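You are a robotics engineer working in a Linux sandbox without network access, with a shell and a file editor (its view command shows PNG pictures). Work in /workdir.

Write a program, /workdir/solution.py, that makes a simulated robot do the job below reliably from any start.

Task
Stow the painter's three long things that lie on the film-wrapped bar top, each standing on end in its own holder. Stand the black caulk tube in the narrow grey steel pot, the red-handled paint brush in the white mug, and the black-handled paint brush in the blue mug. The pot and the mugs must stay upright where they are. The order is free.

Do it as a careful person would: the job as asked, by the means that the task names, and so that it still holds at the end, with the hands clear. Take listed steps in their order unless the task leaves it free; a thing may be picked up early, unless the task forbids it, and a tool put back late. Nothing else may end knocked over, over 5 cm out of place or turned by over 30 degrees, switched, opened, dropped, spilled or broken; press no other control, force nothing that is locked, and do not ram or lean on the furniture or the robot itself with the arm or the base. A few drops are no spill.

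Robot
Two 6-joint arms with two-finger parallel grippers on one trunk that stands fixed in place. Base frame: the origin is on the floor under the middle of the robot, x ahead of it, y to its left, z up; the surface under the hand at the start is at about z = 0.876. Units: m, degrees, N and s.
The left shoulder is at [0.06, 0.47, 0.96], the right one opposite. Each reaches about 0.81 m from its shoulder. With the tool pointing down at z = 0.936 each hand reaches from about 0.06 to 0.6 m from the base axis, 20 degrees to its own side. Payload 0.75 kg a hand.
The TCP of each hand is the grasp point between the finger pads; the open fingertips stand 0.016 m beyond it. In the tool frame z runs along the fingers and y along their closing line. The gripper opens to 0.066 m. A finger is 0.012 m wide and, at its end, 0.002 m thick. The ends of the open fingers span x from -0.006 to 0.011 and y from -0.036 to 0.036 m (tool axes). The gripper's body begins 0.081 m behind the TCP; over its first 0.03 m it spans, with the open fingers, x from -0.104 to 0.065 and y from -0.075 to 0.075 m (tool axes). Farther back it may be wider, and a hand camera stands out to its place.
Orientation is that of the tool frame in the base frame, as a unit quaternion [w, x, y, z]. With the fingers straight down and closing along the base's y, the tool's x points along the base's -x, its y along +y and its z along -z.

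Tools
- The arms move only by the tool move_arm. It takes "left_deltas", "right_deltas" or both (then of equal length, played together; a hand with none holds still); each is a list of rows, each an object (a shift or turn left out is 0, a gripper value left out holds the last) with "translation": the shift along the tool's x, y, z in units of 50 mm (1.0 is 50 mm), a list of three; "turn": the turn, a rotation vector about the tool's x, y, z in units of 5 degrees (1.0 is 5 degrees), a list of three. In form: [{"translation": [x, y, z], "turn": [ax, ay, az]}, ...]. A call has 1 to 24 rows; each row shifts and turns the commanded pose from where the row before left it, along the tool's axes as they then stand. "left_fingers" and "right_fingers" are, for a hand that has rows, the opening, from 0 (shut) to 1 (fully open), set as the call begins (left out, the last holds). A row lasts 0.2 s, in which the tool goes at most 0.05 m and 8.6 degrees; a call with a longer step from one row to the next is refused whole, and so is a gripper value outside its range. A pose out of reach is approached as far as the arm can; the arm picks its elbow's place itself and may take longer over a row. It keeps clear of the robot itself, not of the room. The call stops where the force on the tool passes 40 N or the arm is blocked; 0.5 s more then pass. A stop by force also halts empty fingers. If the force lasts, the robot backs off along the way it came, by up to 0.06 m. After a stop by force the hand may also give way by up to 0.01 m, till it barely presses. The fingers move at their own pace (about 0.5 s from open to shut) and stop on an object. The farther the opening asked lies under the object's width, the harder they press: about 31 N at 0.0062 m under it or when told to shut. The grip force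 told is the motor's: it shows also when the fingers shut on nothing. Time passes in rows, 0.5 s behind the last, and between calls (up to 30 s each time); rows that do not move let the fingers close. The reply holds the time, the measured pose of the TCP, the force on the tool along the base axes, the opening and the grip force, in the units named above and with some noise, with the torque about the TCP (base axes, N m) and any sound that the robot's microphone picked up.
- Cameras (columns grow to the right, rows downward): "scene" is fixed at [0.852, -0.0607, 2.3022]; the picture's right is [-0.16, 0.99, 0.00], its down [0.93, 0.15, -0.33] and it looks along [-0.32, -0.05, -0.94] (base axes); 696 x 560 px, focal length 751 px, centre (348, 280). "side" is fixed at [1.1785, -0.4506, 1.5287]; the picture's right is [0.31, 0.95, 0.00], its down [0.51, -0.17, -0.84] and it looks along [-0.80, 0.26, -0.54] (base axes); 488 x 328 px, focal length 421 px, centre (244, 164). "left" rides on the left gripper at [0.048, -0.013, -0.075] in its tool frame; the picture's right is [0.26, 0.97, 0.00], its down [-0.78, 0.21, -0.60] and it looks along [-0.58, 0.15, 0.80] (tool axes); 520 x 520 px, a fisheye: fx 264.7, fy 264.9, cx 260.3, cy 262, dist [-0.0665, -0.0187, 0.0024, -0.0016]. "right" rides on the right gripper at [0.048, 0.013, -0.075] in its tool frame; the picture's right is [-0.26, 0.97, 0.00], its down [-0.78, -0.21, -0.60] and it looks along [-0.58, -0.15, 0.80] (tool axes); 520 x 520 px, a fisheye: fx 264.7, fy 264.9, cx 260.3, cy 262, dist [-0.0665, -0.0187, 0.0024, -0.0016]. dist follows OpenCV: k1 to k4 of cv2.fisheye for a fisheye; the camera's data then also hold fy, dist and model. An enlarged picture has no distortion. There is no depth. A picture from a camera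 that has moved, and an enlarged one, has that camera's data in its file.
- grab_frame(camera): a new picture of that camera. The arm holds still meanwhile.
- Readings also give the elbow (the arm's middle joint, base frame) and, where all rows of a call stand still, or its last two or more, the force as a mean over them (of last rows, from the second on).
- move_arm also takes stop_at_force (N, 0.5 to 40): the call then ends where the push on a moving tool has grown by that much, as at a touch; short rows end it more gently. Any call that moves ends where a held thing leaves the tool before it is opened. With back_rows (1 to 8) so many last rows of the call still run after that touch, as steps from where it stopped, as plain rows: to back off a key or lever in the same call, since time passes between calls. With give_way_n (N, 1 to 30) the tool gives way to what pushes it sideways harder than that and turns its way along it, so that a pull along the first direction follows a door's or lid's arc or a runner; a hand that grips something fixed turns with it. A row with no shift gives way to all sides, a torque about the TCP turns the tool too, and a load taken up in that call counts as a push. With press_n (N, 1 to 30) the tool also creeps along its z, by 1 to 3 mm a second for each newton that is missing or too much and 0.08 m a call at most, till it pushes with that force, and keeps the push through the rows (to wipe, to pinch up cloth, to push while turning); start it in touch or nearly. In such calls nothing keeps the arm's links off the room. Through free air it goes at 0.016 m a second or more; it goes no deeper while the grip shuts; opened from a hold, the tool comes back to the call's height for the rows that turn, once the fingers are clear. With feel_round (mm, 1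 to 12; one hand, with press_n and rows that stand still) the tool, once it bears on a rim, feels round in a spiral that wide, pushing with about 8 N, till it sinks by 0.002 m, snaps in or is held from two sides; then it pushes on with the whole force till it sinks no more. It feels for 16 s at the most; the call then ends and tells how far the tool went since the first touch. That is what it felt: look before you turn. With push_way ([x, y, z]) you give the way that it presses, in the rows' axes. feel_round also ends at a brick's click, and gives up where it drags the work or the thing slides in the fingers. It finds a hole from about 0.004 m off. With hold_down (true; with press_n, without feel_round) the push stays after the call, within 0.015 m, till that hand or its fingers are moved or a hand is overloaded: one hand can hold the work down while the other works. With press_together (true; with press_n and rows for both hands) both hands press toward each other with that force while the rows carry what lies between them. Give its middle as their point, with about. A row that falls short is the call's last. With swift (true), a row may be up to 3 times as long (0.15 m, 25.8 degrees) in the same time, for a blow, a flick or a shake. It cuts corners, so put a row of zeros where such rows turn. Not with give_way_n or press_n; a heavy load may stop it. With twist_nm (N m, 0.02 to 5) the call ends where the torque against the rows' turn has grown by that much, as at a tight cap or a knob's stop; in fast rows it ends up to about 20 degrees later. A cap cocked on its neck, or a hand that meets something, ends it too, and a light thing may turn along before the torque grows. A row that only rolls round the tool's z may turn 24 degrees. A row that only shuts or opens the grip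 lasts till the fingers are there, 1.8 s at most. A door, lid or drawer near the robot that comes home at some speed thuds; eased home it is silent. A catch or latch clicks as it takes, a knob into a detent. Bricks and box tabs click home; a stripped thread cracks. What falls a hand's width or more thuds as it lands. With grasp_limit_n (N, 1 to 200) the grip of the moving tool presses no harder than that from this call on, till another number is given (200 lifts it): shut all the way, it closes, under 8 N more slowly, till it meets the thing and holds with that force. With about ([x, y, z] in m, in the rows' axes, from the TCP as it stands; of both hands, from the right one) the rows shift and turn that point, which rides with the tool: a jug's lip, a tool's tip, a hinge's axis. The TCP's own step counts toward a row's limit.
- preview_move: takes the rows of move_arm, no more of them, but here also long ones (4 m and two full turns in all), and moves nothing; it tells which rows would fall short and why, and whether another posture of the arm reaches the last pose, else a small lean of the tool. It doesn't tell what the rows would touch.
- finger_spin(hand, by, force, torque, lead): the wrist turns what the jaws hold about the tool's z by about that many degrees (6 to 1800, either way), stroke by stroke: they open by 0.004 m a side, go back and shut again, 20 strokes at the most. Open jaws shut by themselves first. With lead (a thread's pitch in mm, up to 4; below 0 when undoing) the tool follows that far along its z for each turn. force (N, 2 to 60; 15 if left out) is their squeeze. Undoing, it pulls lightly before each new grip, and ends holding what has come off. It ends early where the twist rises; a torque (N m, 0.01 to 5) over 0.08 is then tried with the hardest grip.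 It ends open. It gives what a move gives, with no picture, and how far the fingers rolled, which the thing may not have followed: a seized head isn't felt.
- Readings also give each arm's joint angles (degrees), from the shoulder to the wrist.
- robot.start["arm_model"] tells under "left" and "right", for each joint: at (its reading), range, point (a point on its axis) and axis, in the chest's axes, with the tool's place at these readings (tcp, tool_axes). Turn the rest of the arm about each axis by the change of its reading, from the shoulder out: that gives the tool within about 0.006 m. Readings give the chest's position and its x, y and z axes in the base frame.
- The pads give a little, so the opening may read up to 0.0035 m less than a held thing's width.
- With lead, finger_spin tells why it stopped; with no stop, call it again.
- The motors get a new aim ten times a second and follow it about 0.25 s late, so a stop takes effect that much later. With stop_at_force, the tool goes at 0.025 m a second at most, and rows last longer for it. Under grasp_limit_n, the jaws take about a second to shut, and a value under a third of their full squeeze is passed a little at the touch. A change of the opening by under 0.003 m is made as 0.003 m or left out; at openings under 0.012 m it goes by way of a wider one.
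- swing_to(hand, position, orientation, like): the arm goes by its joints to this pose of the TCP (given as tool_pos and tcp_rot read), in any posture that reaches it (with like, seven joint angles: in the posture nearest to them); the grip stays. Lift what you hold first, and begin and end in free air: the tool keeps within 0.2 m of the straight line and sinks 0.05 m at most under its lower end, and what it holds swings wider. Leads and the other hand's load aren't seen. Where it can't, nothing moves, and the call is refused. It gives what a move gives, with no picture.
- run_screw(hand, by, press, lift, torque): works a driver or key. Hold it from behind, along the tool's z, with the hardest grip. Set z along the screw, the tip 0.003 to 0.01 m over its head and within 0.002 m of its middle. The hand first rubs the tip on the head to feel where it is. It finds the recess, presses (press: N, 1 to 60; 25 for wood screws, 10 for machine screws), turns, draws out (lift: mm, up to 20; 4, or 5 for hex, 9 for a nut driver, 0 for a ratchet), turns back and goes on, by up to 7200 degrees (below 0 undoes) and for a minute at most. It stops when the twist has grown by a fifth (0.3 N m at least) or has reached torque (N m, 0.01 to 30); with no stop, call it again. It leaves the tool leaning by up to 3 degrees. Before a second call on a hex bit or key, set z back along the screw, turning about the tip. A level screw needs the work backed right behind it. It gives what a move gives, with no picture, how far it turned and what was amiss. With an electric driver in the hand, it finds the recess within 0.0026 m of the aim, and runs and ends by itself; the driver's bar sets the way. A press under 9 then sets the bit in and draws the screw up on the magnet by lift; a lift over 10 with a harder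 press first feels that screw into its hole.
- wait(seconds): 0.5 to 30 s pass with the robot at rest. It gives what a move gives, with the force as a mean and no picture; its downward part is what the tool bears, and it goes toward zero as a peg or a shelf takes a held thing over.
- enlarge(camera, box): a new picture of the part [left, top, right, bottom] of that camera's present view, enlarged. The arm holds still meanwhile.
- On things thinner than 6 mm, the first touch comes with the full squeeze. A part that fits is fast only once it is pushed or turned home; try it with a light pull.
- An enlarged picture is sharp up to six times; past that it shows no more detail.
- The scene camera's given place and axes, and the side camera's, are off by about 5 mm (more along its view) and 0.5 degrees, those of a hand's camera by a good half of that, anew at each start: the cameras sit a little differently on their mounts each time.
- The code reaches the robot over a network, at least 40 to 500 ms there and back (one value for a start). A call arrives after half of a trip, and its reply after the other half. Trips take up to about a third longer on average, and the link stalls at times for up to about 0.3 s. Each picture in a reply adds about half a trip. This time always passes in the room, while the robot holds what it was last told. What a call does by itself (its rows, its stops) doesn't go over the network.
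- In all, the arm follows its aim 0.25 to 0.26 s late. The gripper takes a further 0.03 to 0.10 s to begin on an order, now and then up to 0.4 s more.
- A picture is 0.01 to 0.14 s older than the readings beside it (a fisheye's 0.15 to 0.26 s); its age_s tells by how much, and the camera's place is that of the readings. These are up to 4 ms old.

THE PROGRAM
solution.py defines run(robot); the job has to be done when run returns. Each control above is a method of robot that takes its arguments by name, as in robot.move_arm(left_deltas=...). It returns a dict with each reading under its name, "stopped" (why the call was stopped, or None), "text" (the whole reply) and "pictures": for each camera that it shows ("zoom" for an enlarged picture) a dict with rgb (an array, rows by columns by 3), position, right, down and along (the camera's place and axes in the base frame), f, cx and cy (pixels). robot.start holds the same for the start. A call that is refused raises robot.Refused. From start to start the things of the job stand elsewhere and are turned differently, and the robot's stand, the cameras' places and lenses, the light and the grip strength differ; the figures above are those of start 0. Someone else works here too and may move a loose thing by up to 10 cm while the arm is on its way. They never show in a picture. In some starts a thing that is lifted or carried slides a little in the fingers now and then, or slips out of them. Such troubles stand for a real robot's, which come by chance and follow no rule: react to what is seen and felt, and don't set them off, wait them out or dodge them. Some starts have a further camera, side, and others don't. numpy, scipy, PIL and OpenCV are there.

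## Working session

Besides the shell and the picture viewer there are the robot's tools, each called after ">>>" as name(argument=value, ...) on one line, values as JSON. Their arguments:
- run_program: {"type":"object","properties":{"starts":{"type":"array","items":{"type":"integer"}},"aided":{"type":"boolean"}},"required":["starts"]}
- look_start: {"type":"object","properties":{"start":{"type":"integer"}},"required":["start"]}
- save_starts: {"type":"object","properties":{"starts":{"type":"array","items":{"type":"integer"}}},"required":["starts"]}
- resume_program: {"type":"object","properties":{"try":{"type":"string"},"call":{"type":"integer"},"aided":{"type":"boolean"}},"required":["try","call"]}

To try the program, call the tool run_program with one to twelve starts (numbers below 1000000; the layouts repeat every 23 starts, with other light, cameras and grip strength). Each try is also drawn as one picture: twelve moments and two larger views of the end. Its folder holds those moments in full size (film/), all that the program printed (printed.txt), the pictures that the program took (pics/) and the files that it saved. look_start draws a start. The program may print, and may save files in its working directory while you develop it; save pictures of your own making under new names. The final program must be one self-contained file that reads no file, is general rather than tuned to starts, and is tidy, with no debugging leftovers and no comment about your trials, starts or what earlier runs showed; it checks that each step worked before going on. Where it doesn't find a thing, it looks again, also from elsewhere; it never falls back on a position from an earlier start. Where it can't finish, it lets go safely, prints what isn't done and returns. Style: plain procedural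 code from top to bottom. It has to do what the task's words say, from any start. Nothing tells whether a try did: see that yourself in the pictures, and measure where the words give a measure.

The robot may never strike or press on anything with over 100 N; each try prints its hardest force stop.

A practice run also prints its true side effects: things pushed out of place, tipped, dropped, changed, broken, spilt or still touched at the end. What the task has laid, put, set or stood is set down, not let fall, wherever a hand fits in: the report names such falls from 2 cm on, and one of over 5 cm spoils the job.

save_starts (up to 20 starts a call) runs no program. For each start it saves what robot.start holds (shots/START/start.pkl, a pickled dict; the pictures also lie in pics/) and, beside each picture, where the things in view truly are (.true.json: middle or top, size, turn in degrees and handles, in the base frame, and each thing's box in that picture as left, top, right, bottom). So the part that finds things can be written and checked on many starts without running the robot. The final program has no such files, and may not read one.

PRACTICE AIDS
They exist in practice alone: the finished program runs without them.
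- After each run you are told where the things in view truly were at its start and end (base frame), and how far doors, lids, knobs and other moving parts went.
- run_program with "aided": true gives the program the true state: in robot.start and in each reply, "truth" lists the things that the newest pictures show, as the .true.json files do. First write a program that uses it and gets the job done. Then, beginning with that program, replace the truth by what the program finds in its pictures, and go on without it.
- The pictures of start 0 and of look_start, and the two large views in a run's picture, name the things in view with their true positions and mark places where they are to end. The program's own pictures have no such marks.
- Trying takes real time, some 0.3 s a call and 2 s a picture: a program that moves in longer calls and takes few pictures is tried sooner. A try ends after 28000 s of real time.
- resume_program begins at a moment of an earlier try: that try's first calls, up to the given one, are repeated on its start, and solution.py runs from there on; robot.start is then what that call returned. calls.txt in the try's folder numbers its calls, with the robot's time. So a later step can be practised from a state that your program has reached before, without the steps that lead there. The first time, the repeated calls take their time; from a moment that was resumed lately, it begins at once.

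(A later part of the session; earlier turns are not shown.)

```bash
cd /workdir/work; wc main.py; sed -n 1,460p main.py
```

```text
  884  6172 44271 main.py
"""Stand the caulk tube and the two paint brushes on end in their holders.

The scene camera finds things and holders. A thing is gripped across its middle with the hand's
camera on the side of its upper end, so that, once it is upright, that camera looks down along
it into the holder. Gripping and inserting are steered by that camera.

Poses are 4 x 4 matrices. A thing's own frame has its origin at the end it will stand on, z along
its length, y across its width and x through its thickness. Lengths are in metres.
"""
import itertools
from types import SimpleNamespace

import cv2
import numpy as np
from scipy.spatial.transform import Rotation

EX, EY, EZ = np.eye(3)
inv = np.linalg.inv

# ---------------------------------------------------------------- the job

TOP = 0.876
HOME = {'tube': 'pot', 'black': 'blue', 'red': 'white'}
NAME = {'tube': 'caulk tube', 'black': 'black-handled brush', 'red': 'red-handled brush',
        'pot': 'steel pot', 'blue': 'blue mug', 'white': 'white mug'}
LENGTH = {'tube': 0.280, 'black': 0.222, 'red': 0.222, 'pot': 0.100, 'blue': 0.095, 'white': 0.095, 'broom': 0.45}
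RADIUS = {'tube': 0.0235, 'black': 0.019, 'red': 0.019, 'pot': 0.030, 'blue': 0.039, 'white': 0.039, 'broom': 0.014}
BORE = {'pot': 0.0273, 'blue': 0.0355, 'white': 0.0355}
FLOOR = {'pot': 0.004, 'blue': 0.007, 'white': 0.007}
# Height of a lying thing's axis, where along it the fingers go, and how far beyond the TCP it then lies.
LEVEL = {'tube': TOP + 0.027, 'black': TOP + 0.016, 'red': TOP + 0.016}
GRIP_AT = {'tube': 0.130, 'black': 0.149, 'red': 0.149}
GRIP_DEPTH = {'tube': -0.002, 'black': 0.009, 'red': 0.009}
# The point on its axis by which a thing is placed: grip point, rim, or lower end of the broom's grip.
KEY = {**GRIP_AT, **{holder: LENGTH[holder] for holder in BORE}, 'broom': 0.1}
# Each body as cylinders along its z axis: from, to, radius, offset along x.
BRUSH = ((0, 0.125, 0.012, 0), (0.125, 0.222, 0.02, 0))
MUG = ((0, 0.095, 0.039, 0), (0.015, 0.085, 0.024, 0.052))
BODY = {'tube': ((0, 0.215, 0.024, 0), (0.215, 0.28, 0.007, 0)), 'black': BRUSH, 'red': BRUSH,
        'pot': ((0, 0.1, 0.03, 0),), 'blue': MUG, 'white': MUG, 'broom': ((-0.01, 0.5, 0.025, 0),)}
# A brush handle's corners: place along it, half width, half thickness.
HANDLE = np.array([[0, 0.0065, 0.005], [0.061, 0.0115, 0.0065], [0.109, 0.0083, 0.0065], [0.135, 0.018, 0.007]])

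# ---------------------------------------------------------------- the robot

SIDE = {'left': -1, 'right': 1}
UPPER_ARM, FOREARM, WRIST, ELBOW_OFFSET = 0.3059, 0.300, 0.1997, np.radians(11.31)
# Joint ranges used; the wrist stays bent one way, clear of its singular straight posture.
LOW = np.radians([-100, -50, 18, -173, 14, -173])
HIGH = np.radians([100, 69, 165, 173, 125, 173])
# Balls (x, y, z, radius in the tool frame) that cover half of the open hand.
HALF_HAND = np.array([[0.002, 0.036, 0.008, 0.008], [0.004, 0.042, -0.02, 0.014], [0.008, 0.047, -0.052, 0.024],
                      [0, 0.055, -0.093, 0.03], [0, 0.02, -0.093, 0.033], [0.053, 0.013, -0.083, 0.013]])
HAND = np.vstack([HALF_HAND, HALF_HAND * [1, -1, 1, 1],
                  [[-0.078, 0, -0.107, 0.034], [0, 0, -0.14, 0.035], [0, 0, -0.2, 0.042]]])
# Corners of a finger (y from its pad) and of the rail, which hide part of the hand camera's view.
FINGER = np.array([[-0.004, 0, 0.017], [0.008, 0, 0.017], [0.008, 0.004, 0.017], [-0.016, 0, -0.075],
                   [0.024, 0, -0.055], [0.032, 0.015, -0.05], [0.032, 0.025, -0.055], [-0.016, 0.03, -0.075]])
RAIL = np.array(list(itertools.product((-0.03, 0.01), (-0.08, 0.08), (-0.074, -0.085))))

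# Tilts of the grip (degrees), height of the first look at a thing, height of its foot over the rim
# before it goes in, and how far the hand draws back after letting go.
TILTS, LOOK, HOVER, BACK_OFF = (-5, 5, 15, 25), 0.11, 0.04, 0.07
STILL = {'translation': [0, 0, 0]}


class Setback(Exception):
    """A step did not work out."""


# ---------------------------------------------------------------- poses

def unit(v):
    return v / np.maximum(np.linalg.norm(v, axis=-1, keepdims=True), 1e-12)


def frame(axes=np.eye(3), origin=(0, 0, 0)):
    T = np.zeros(np.broadcast_shapes(np.shape(axes)[:-2], np.shape(origin)[:-1]) + (4, 4))
    T[..., :3, :3], T[..., :3, 3], T[..., 3, 3] = axes, origin, 1
    return T


def shift(vector):
    return frame(origin=vector)


def turn(vector, about=np.zeros(3)):
    R = Rotation.from_rotvec(vector).as_matrix()
    return frame(R, about - R @ about)


def place(T, points):
    return points @ T[:3, :3].T + T[:3, 3]


def spin(axis, angles):
    """Rotation matrices about one axis, for an array of angles."""
    K, angles = np.cross(np.eye(3), axis), np.asarray(angles)[..., None, None]
    return np.eye(3) + np.sin(angles) * K + (1 - np.cos(angles)) * (K @ K)


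def difference(a, b):
    """The shift and the rotation vector from pose a to pose b, in the axes of a."""
    step = inv(a) @ b
    return step[:3, 3], Rotation.from_matrix(step[:3, :3]).as_rotvec()


def turn_between(a, b):
    """The rotation vector that takes direction a to direction b."""
    axis = np.cross(a, b)
    return unit(axis) * np.arctan2(np.linalg.norm(axis), a @ b)


def key_point(kind, pose):
    return place(pose, KEY[kind] * EZ)


def posed(kind, point, axis, face=EZ):
    """The pose with the key point at point, z along axis and x toward face."""
    y = unit(np.cross(axis, face))
    return frame(np.stack([np.cross(y, axis), y, axis], -1), point - KEY[kind] * axis)


def heading(angle):
    return np.array([np.cos(angle), np.sin(angle), 0])


# ---------------------------------------------------------------- seeing

# The colour step expected across an edge, as weights on (brightness, redness, blueness).
DARK, PALE, GREY, RED = (-1.6, -1.0, 1.8), (1.0, -1.0, 2.6), (0, -2.0, 4.5), (0, 2.2, 0)
BRIGHTER, DARKER, YELLOWER, LESS_YELLOW = (2.2, 0, 0), (-2.2, 0, 0), (0.6, 0, -1.2), (-0.6, 0, 1.2)
DULL, YELLOW = (-1.0, -1.5, 3.0), (1.5, 0, -1.2)
# Lowest and highest (brightness, redness, blueness) of a colour, and the stretches of each thing that have it.
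COLOUR = {'dark': ((0, -1, -0.25), (0.85, 0.2, 0.3)), 'pale': ((0.75, -1, -0.19), (2, 0.15, 0.2)),
          'red': ((0, 0.3, -2), (2, 2, 0)), 'yellow': ((0.5, -1, -2), (2, 0.35, -0.36)),
          'brown': ((0.5, 0, -0.6), (1.7, 0.35, -0.2)), 'blue': ((0, -2, 0.17), (2, 0.1, 3)),
          'grey': ((0, -1, -0.19), (1.3, 0.15, 0.2)), 'lit': ((0.6, -1, -2), (2, 0.35, -0.05))}
STRETCHES = {'tube': ((0.02, 0.17, 'dark'), (0.181, 0.185, 'yellow'), (0.203, 0.213, 'pale')),
             'black': ((0.02, 0.12, 'dark'), (0.14, 0.16, 'pale'), (0.175, 0.215, 'brown')),
             'red': ((0.02, 0.12, 'red'), (0.14, 0.16, 'pale'), (0.175, 0.215, 'brown')),
             'broom': ((0.01, 0.09, 'grey'), (0.11, 0.25, 'lit'))}
# The likeness from which on a thing counts as found.
SURE = 0.48
# How far from a close guess edges are sought, round by round.
FINE = (0.004, 0.002, 0.001)


def project(view, points):
    d = points - view['position']
    x, y, z = d @ view['right'], d @ view['down'], d @ view['along']
    if 'dist' in view:
        r = np.maximum(np.hypot(x, y), 1e-9)
        angle = np.minimum(np.arctan2(r, z), 1.4)
        scale = angle * np.polyval(np.append(view['dist'][::-1], 1), angle ** 2) / r
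    else:
        scale = 1 / np.maximum(z, 0.005)
    return np.stack([view['cx'] - 0.5 + view['f'] * x * scale,
                     view['cy'] - 0.5 + view.get('fy', view['f']) * y * scale], -1)


def sample(image, pixels):
    pixels = pixels.astype(np.float32)
    return cv2.remap(image, pixels[..., 0], pixels[..., 1], cv2.INTER_LINEAR)


def prepare(picture):
    """Add colour features (brightness relative to the wood) and a map of the usable pixels."""
    rgb = cv2.GaussianBlur(picture['rgb'].astype(np.float32), (0, 0), 0.7)
    light = rgb.mean(-1)
    red = (rgb[..., 0] - rgb[..., 1]) / (light + 15)
    blue = (rgb[..., 2] - (rgb[..., 0] + rgb[..., 1]) / 2) / (light + 15)
    wood = (blue < -0.15) & (blue > -0.5)
    level = np.median(light[wood]) if wood.mean() > 0.02 else 120
    clear = np.ones(light.shape, np.float32)
    if 'dist' in picture:
        v, u = np.indices(light.shape)
        clear[np.hypot(u - picture['cx'], v - picture['cy']) > 0.48 * len(light)] = 0
    features = np.dstack([np.minimum(light / level, 1.8), red, blue]).astype(np.float32)
    return dict(picture, features=features, clear=clear)


def hiding(view, corners, margin=2):
    """The view without the part that a convex body with these corners covers."""
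    clear, middle, t = view['clear'].copy(), corners.mean(0), np.linspace(0, 1, 7)[:, None]
    pairs = np.array(list(itertools.combinations(corners, 2)))
    a, b = pairs[:, :1], pairs[:, 1:]
    fans = np.concatenate([middle + t * (a - middle), a + t * (b - a), b + t * (middle - b)], 1)
    covered = np.zeros(clear.shape, np.uint8)
    for fan in np.rint(np.clip(project(view, fans), -9000, 9000)).astype(np.int32):
        cv2.fillPoly(covered, [fan], 1)
    clear[cv2.dilate(covered, np.ones((2 * margin + 1,) * 2, np.uint8)) > 0] = 0
    return dict(view, clear=clear)


def hiding_thing(view, kind, pose):
    """The view without the part that this thing covers."""
    if kind in ('red', 'black'):
        parts = [(0, 0.125, 0.007, 0.012), (0.125, LENGTH[kind], 0.008, 0.019)]
    else:
        parts = [(0, 0.215 if kind == 'tube' else LENGTH[kind], RADIUS[kind], RADIUS[kind])]
    ring = np.array([heading(a) for a in np.radians(np.arange(0, 360, 22.5))])
    for z0, z1, half_x, half_y in parts:
        corners = np.vstack([ring * [half_x, half_y, 0] + z * EZ for z in (z0, z1)])
        view = hiding(view, place(pose, corners))
    return view


def straight(a, b, outward, step, count):
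    t = (np.arange(count)[:, None] + 0.5) / count
    return [(np.array(a) * (1 - t) + np.array(b) * t, unit(np.subtract(b, a)), outward, step)]


def flanks(eye, z0, z1, r0, r1, step, count):
    """The two outlines of a cone about the z axis."""
    half = np.arccos(min((r0 + r1) / 2 / max(np.hypot(*eye[:2]), 1e-6), 1))
    sides = [heading(np.arctan2(eye[1], eye[0]) + a) for a in (-half, half)]
    return [straight(r0 * n + z0 * EZ, r1 * n + z1 * EZ, n, step, count)[0] for n in sides]


def arc(eye, z, r, near, outward, step, count):
    """The near or far part of a circle about the z axis; outward is (radial, axial)."""
    half = np.arccos(min(r / max(np.hypot(*eye[:2]), 1e-6), 1))
    spread = np.linspace(-0.85, 0.85, count)
    angles = np.arctan2(eye[1], eye[0]) + (spread * half if near else np.pi + spread * (np.pi - half))
    n = np.array([heading(a) for a in angles])
    return [(r * n + z * EZ, np.cross(EZ, n), outward[0] * n + outward[1] * EZ, step)]


def outline(kind, eye):
    """A thing's edges seen from eye, in its own frame: points, tangents, outward ways, colour steps."""
    r, length = RADIUS[kind], LENGTH[kind]
    if kind in BORE:
        wall = PALE if kind == 'white' else GREY
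        parts = arc(eye, length, r, False, (1, 1), wall, 16) + arc(eye, 0.002, r, True, (1, -1), wall, 8)
        parts += flanks(eye, 0.01, length, r, r, wall, 6) + arc(eye, length, BORE[kind], True, (-1, 0), BRIGHTER, 16)
        if kind == 'pot':
            parts += arc(eye, length, BORE[kind], False, (-1, 0), BRIGHTER, 12)
    elif kind == 'tube':
        parts = flanks(eye, 0.012, 0.176, r, r, DARK, 14) + flanks(eye, 0.225, 0.277, 0.0068, 0.0032, PALE, 3)
        parts += arc(eye, 0.001, r, eye[2] > 0, (1, -1), PALE, 9)
        for z, step in ((0.0098, BRIGHTER), (0.1797, LESS_YELLOW), (0.1862, YELLOWER), (0.2008, DARKER)):
            parts += arc(eye, z, r, True, (0, 1), step, 7)
    elif kind == 'broom':
        parts = flanks(eye, 0.005, 0.095, r, r, DULL, 10) + flanks(eye, 0.11, 0.25, 0.0115, 0.0115, YELLOW, 8)
        parts += arc(eye, 0, r, eye[2] > 0, (1, -1), DULL, 5) + arc(eye, 0.1, r, True, (0, 1), DARKER, 5)
    else:
        handle, face, parts = RED if kind == 'red' else DARK, np.sign(eye[0]), []
        for side in (-1, 1):
            x = -face if side * eye[1] > 0.015 else face
            corners = [(x * (thick - 0.001), side * wide, z) for z, wide, thick in HANDLE]
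            for a, b, count in zip(corners, corners[1:], (6, 5, 3)):
                parts += straight(a, b, side * EY, handle, count)
            parts += straight((x * 0.007, side * 0.0187, 0.138), (x * 0.007, side * 0.0187, 0.164), side * EY, PALE, 5)
        x = -face if eye[2] < 0 else face
        parts += straight((x * 0.004, -0.005, 0), (x * 0.004, 0.005, 0), -EZ, handle, 3)
        parts += straight((face * 0.008, -0.016, 0.166), (face * 0.008, 0.016, 0.166), EZ, GREY, 5)
        parts += straight((face * 0.0075, -0.015, 0.135), (face * 0.0075, 0.015, 0.135), EZ,
                          RED if kind == 'red' else DARKER, 5)
    return [np.vstack([np.broadcast_to(part[i], part[0].shape) for part in parts]) for i in range(4)]


def drawn(view, kind, pose, mapping):
    """The outline through a mapping to a plane: own points, mapped points, their normals, colour steps."""
    points, tangents, outward, steps = outline(kind, place(inv(pose), view['position']))
    at, ahead, aside = (mapping(place(pose, points + 1e-4 * d)) for d in (0, tangents, outward))
    normals = unit((ahead - at)[:, ::-1] * [1, -1])
    return points, at, normals * np.sign(((aside - at) * normals).sum(-1, keepdims=True)), steps


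def trace(view, kind, pose, span):
    """For each usable outline point, the best edge in the picture within span across it."""
    points, at, normals, steps = drawn(view, kind, pose, lambda X: project(view, X))
    scale = view['f'] / np.linalg.norm(place(pose, points) - view['position'], axis=-1)
    pitch = np.maximum(span * scale, 2.0) / 10
    t = np.arange(-10, 11)
    line = at[:, None] + (pitch[:, None] * t)[..., None] * normals[:, None]
    gap = (np.maximum(1.5, 2 * pitch)[:, None] * normals)[:, None]
    contrast = ((sample(view['features'], line - gap) - sample(view['features'], line + gap)) * steps[:, None]).sum(-1)
    usable = sample(view['clear'], line - gap) * sample(view['clear'], line + gap) > 0.99
    contrast = np.maximum(contrast, 0) * usable
    best = (np.tanh(contrast) * np.exp(-0.5 * (t / 9) ** 2)).argmax(1)
    peak = contrast * (np.abs(t - t[best, None]) <= np.maximum(3, 2 / pitch)[:, None])
    mass = np.maximum(peak - 0.6 * peak.max(1, keepdims=True), 0) + 1e-9
    offset = (mass * t).sum(1) / mass.sum(1) * pitch
    return {'points': points, 'found': at + offset[:, None] * normals, 'normals': normals, 'scale': scale,
            'offset': offset, 'usable': usable[:, 10], 'strength': np.minimum(peak.max(1), 1) * usable[:, 10]}


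def colour_share(view, points, colour):
    """The share of the visible points that have this colour, or None if none is visible."""
    pixels = project(view, points)[None]
    values = sample(view['features'], pixels)[sample(view['clear'], pixels) > 0.99]
    low, high = COLOUR[colour]
    return ((values > low) & (values < high)).all(-1).mean() if len(values) else None


def likeness(view, kind, pose):
    """From 0 to 1: how well the picture's edges and colours agree with this thing at this pose."""
    edge = trace(view, kind, pose, 0.002)
    hits = edge['strength'] * np.exp(-0.5 * (edge['offset'] / np.hypot(1.2, 0.0008 * edge['scale'])) ** 2)
    score = hits.sum() / max(edge['usable'].sum(), 0.4 * len(hits))
    if kind in BORE:
        shell = np.array([r * heading(a) + z * EZ for r, z in ((0.039, 0.03), (0.039, 0.07), (0.055, 0.08))
                          for a in np.radians(np.arange(0, 360, 6))])
        bluish = (colour_share(view, place(pose, shell), 'blue') or 0) > 0.015
        return score * (1 if bluish == (kind == 'blue') or kind == 'pot' else 0.6)
    eye = place(inv(pose), view['position'])
    face = np.sign(eye[0]) * 0.007 * EX if kind in ('red', 'black') else RADIUS[kind] * unit(eye * [1, 1, 0])
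    for z0, z1, colour in STRETCHES[kind]:
        points = np.array([face + z * EZ + aside * np.cross(EZ, unit(face))
                           for z in np.linspace(z0, z1, 8) for aside in (-0.004, 0, 0.004)])
        share = colour_share(view, place(pose, points), colour)
        score *= 0.85 if share is None else 0.5 + 0.5 * min(share / 0.7, 1)
    return score


def fit(view, kind, guess, freedom, spans=(0.012, 0.008, 0.005, 0.003, 0.002)):
    """Pull a pose onto the picture's edges. freedom: how far it may shift and turn along its own axes."""
    def moved(x):
        x = x * freedom
        return guess @ shift(x[:3]) @ turn(x[3:], KEY[kind] * EZ)

    def misfit(x):
        return ((project(view, place(moved(x), edge['points'])) - edge['found']) * edge['normals']).sum(-1) / noise

    x = np.zeros(6)
    for span in spans:
        edge = trace(view, kind, moved(x), span)
        noise = np.hypot(1.0, span * edge['scale'] / 4)
        for _ in range(3):
            r = misfit(x)
            J = np.stack([(misfit(x + 1e-3 * e) - r) / 1e-3 for e in np.eye(6)], -1)
            weight = edge['strength'] ** 2 / (1 + r * r)
            x = x - np.linalg.solve(J.T * weight @ J + np.eye(6), J.T @ (weight * r) + x)
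    return likeness(view, kind, moved(x)), moved(x)


def slide(view, kind, centre, half, poses, count, cell=0.004):
    """Slide the poses over a level window about centre. Returns the best places as (score, pose)."""
    n, pad, eye = np.ceil(np.array(half) / cell).astype(int), int(0.2 / cell), view['position']
    gx, gy = np.meshgrid(*[np.arange(-k - pad, k + pad + 1) * cell for k in n], indexing='ij')
    pixels = project(view, centre + np.stack([gx, gy, 0 * gx], -1))
    blur = 0.35 * cell * view['f'] / np.linalg.norm(centre - eye)
    plan = sample(cv2.GaussianBlur(view['features'], (0, 0), blur), pixels)
    plan[sample(view['clear'], pixels) < 0.99] = np.nan

    def onto_plan(X):
        return (eye + (X - eye) * (centre[2] - eye[2]) / np.minimum(X[:, 2:] - eye[2], -0.01) - centre)[:, :2] / cell

    def window(at):
        i, j = np.clip(np.rint(at).astype(int) + pad, 0, 2 * pad)
        return plan[i:i + 2 * n[0] + 1, j:j + 2 * n[1] + 1]

    scores = []
    for pose in poses:
        _, at, normals, steps = drawn(view, kind, pose, onto_plan)
        contrast = np.array([(window(a - 0.9 * d) - window(a + 0.9 * d)) @ step
                             for a, d, step in zip(at, normals, steps.astype(np.float32))])
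        seen = np.maximum(np.isfinite(contrast).sum(0), 0.6 * len(at))
        scores.append(np.nansum(np.clip(contrast, -0.5, 1), 0) / seen)
    scores, found = np.array(scores), []
    for _ in range(count):
        k, i, j = np.unravel_index(scores.argmax(), scores.shape)
        found.append((scores[k, i, j], shift([(i - n[0]) * cell, (j - n[1]) * cell, 0]) @ poses[k]))
        scores[:, max(i - 3, 0):i + 4, max(j - 3, 0):j + 4] = -1
    return found


def best_fit(view, kind, guesses, freedom):
    return max((fit(view, kind, guess, np.array(freedom)) for guess in guesses), key=lambda result: result[0])


def find_lying(view, kind, centre, half, angles, leeway):
    """A lying thing within a window. leeway: how well its height is known."""
    poses = [posed(kind, centre, heading(a)) for a in angles]
    guesses = [pose for _, pose in slide(view, kind, centre, half, poses, 8)]
    return best_fit(view, kind, guesses, (leeway, 0.02, 0.02, 0.1, 0.08, 0.03))


def find_holder(view, kind, centres, half, leeway):
    """An upright holder whose rim lies within a window about one of the centres."""
    found = [hit for centre in centres
             for hit in slide(view, kind, centre, (half, half), [posed(kind, centre, EZ, EX)], 2, 0.003)]
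    guesses = [pose for _, pose in sorted(found, key=lambda hit: -hit[0])[:5]]
    return best_fit(view, kind, guesses, (0.02, 0.02, leeway, 5 * leeway, 5 * leeway, 0))


def with_handle(view, kind, pose):
    """A mug's pose, spun so that x points at its handle. A handle not seen is taken to be behind the mug."""
    view = hiding_thing(view, kind, pose)
    bow = np.array([[0.052 + 0.015 * np.cos(a), 0, 0.05 + 0.027 * np.sin(a)] for a in np.linspace(-2, 2, 15)])
    spun = [pose @ turn(a * EZ) for a in np.radians(np.arange(0, 360, 6))]
    shares = np.array([colour_share(view, place(p, bow), 'blue' if kind == 'blue' else 'pale') or 0 for p in spun])
    shares = sum(np.roll(shares, k) for k in (-1, 0, 1)) / 3
    behind = [p[:3, 0] @ unit(p[:3, 3] - view['position']) for p in spun]
    return spun[np.argmax(shares if shares.max() > 0.35 else behind)]


def find_broom(view):
    """The broom whose handle leans in over the far edge of the bar."""
    guesses = []
    for y in (-0.4, 0, 0.4):
        centre = np.array([0.68, y, TOP + 0.1])
        poses = [posed('broom', centre, unit(heading(a) - 1.15 * EZ)) for a in np.radians(np.arange(-90, 91, 5))]
        guesses += [pose for _, pose in slide(view, 'broom', centre, (0.2, 0.2), poses, 2)]
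    return best_fit(view, 'broom', guesses, (0.015, 0.015, 0.015, 0.1, 0.1, 0))


# ---------------------------------------------------------------- the arms

def shoulder(hand):
    return np.array([0.06, -0.47 * SIDE[hand], 0.96])


def forward(hand, q):
    """The tool's poses and the elbow's places for an array of joint angles."""
    base = spin(EZ, SIDE[hand] * q[..., 0])
    elbow = shoulder(hand) + UPPER_ARM * (base @ spin(EY, q[..., 1] + ELBOW_OFFSET))[..., 2]
    fore = base @ spin(EY, q[..., 1] + q[..., 2])
    R = fore @ spin(EZ, SIDE[hand] * q[..., 3]) @ spin(EY, q[..., 4]) @ spin(EZ, SIDE[hand] * q[..., 5])
    return frame(R, elbow + FOREARM * fore[..., 2] + WRIST * R[..., 2]), elbow


def inverse(hand, T):
    """The joint angles for an array of tool poses. A pose out of reach gives a straight elbow."""
    w = T[..., :3, 3] - WRIST * T[..., :3, 2] - shoulder(hand)
    d = np.clip(np.linalg.norm(w, axis=-1), 0.05, UPPER_ARM + FOREARM - 1e-6)
    swing, pitch = np.arctan2(w[..., 1], w[..., 0]), np.arctan2(np.hypot(w[..., 0], w[..., 1]), w[..., 2])
    upper = pitch - np.arccos((UPPER_ARM ** 2 + d * d - FOREARM ** 2) / (2 * UPPER_ARM * d)) - ELBOW_OFFSET
    fore = pitch + np.arccos((FOREARM ** 2 + d * d - UPPER_ARM ** 2) / (2 * FOREARM * d))
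    M = np.swapaxes(spin(EZ, swing) @ spin(EY, fore), -1, -2) @ T[..., :3, :3]
    return np.stack([SIDE[hand] * swing, upper, fore - upper, SIDE[hand] * np.arctan2(M[..., 1, 2], M[..., 0, 2]),
                     np.arccos(np.clip(M[..., 2, 2], -1, 1)), SIDE[hand] * np.arctan2(M[..., 2, 1], -M[..., 2, 0])], -1)


def slack(q):
    """How far each joint is from its limits. The wrist bends less with the gripper's motor on the inside."""
    room = np.minimum(q - LOW, HIGH - q)
    room[..., 4] = np.minimum(room[..., 4], HIGH[4] - 0.45 * np.maximum(-np.cos(q[..., 5]), 0) - q[..., 4])
    return room


def tool_pose(job, hand):
    w, x, y, z = job.now[hand + '_tcp_rot']
    return frame(Rotation.from_quat([x, y, z, w]).as_matrix(), job.now[hand + '_tool_pos'])


def joint_angles(job, hand):
    return np.radians(np.delete(job.now[hand + '_joint angles'], 2))


def links(job, hand):
    """The arm as it stands, as cylinders: start, end, radius."""
    tool, elbow = forward(hand, joint_angles(job, hand))
    wrist, tip, motor, camera = place(tool, np.array([[0, 0, -WRIST], [0, 0, 0.02], [-0.115, 0, -0.1], [0.07, 0, -0.1]]))
    return [(shoulder(hand), elbow, 0.05), (elbow, wrist, 0.045), (wrist, tip, 0.045), (motor, camera, 0.04),
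            (*place(tool, np.array([[0, -0.08, -0.085], [0, 0.08, -0.085]])), 0.035)]
```

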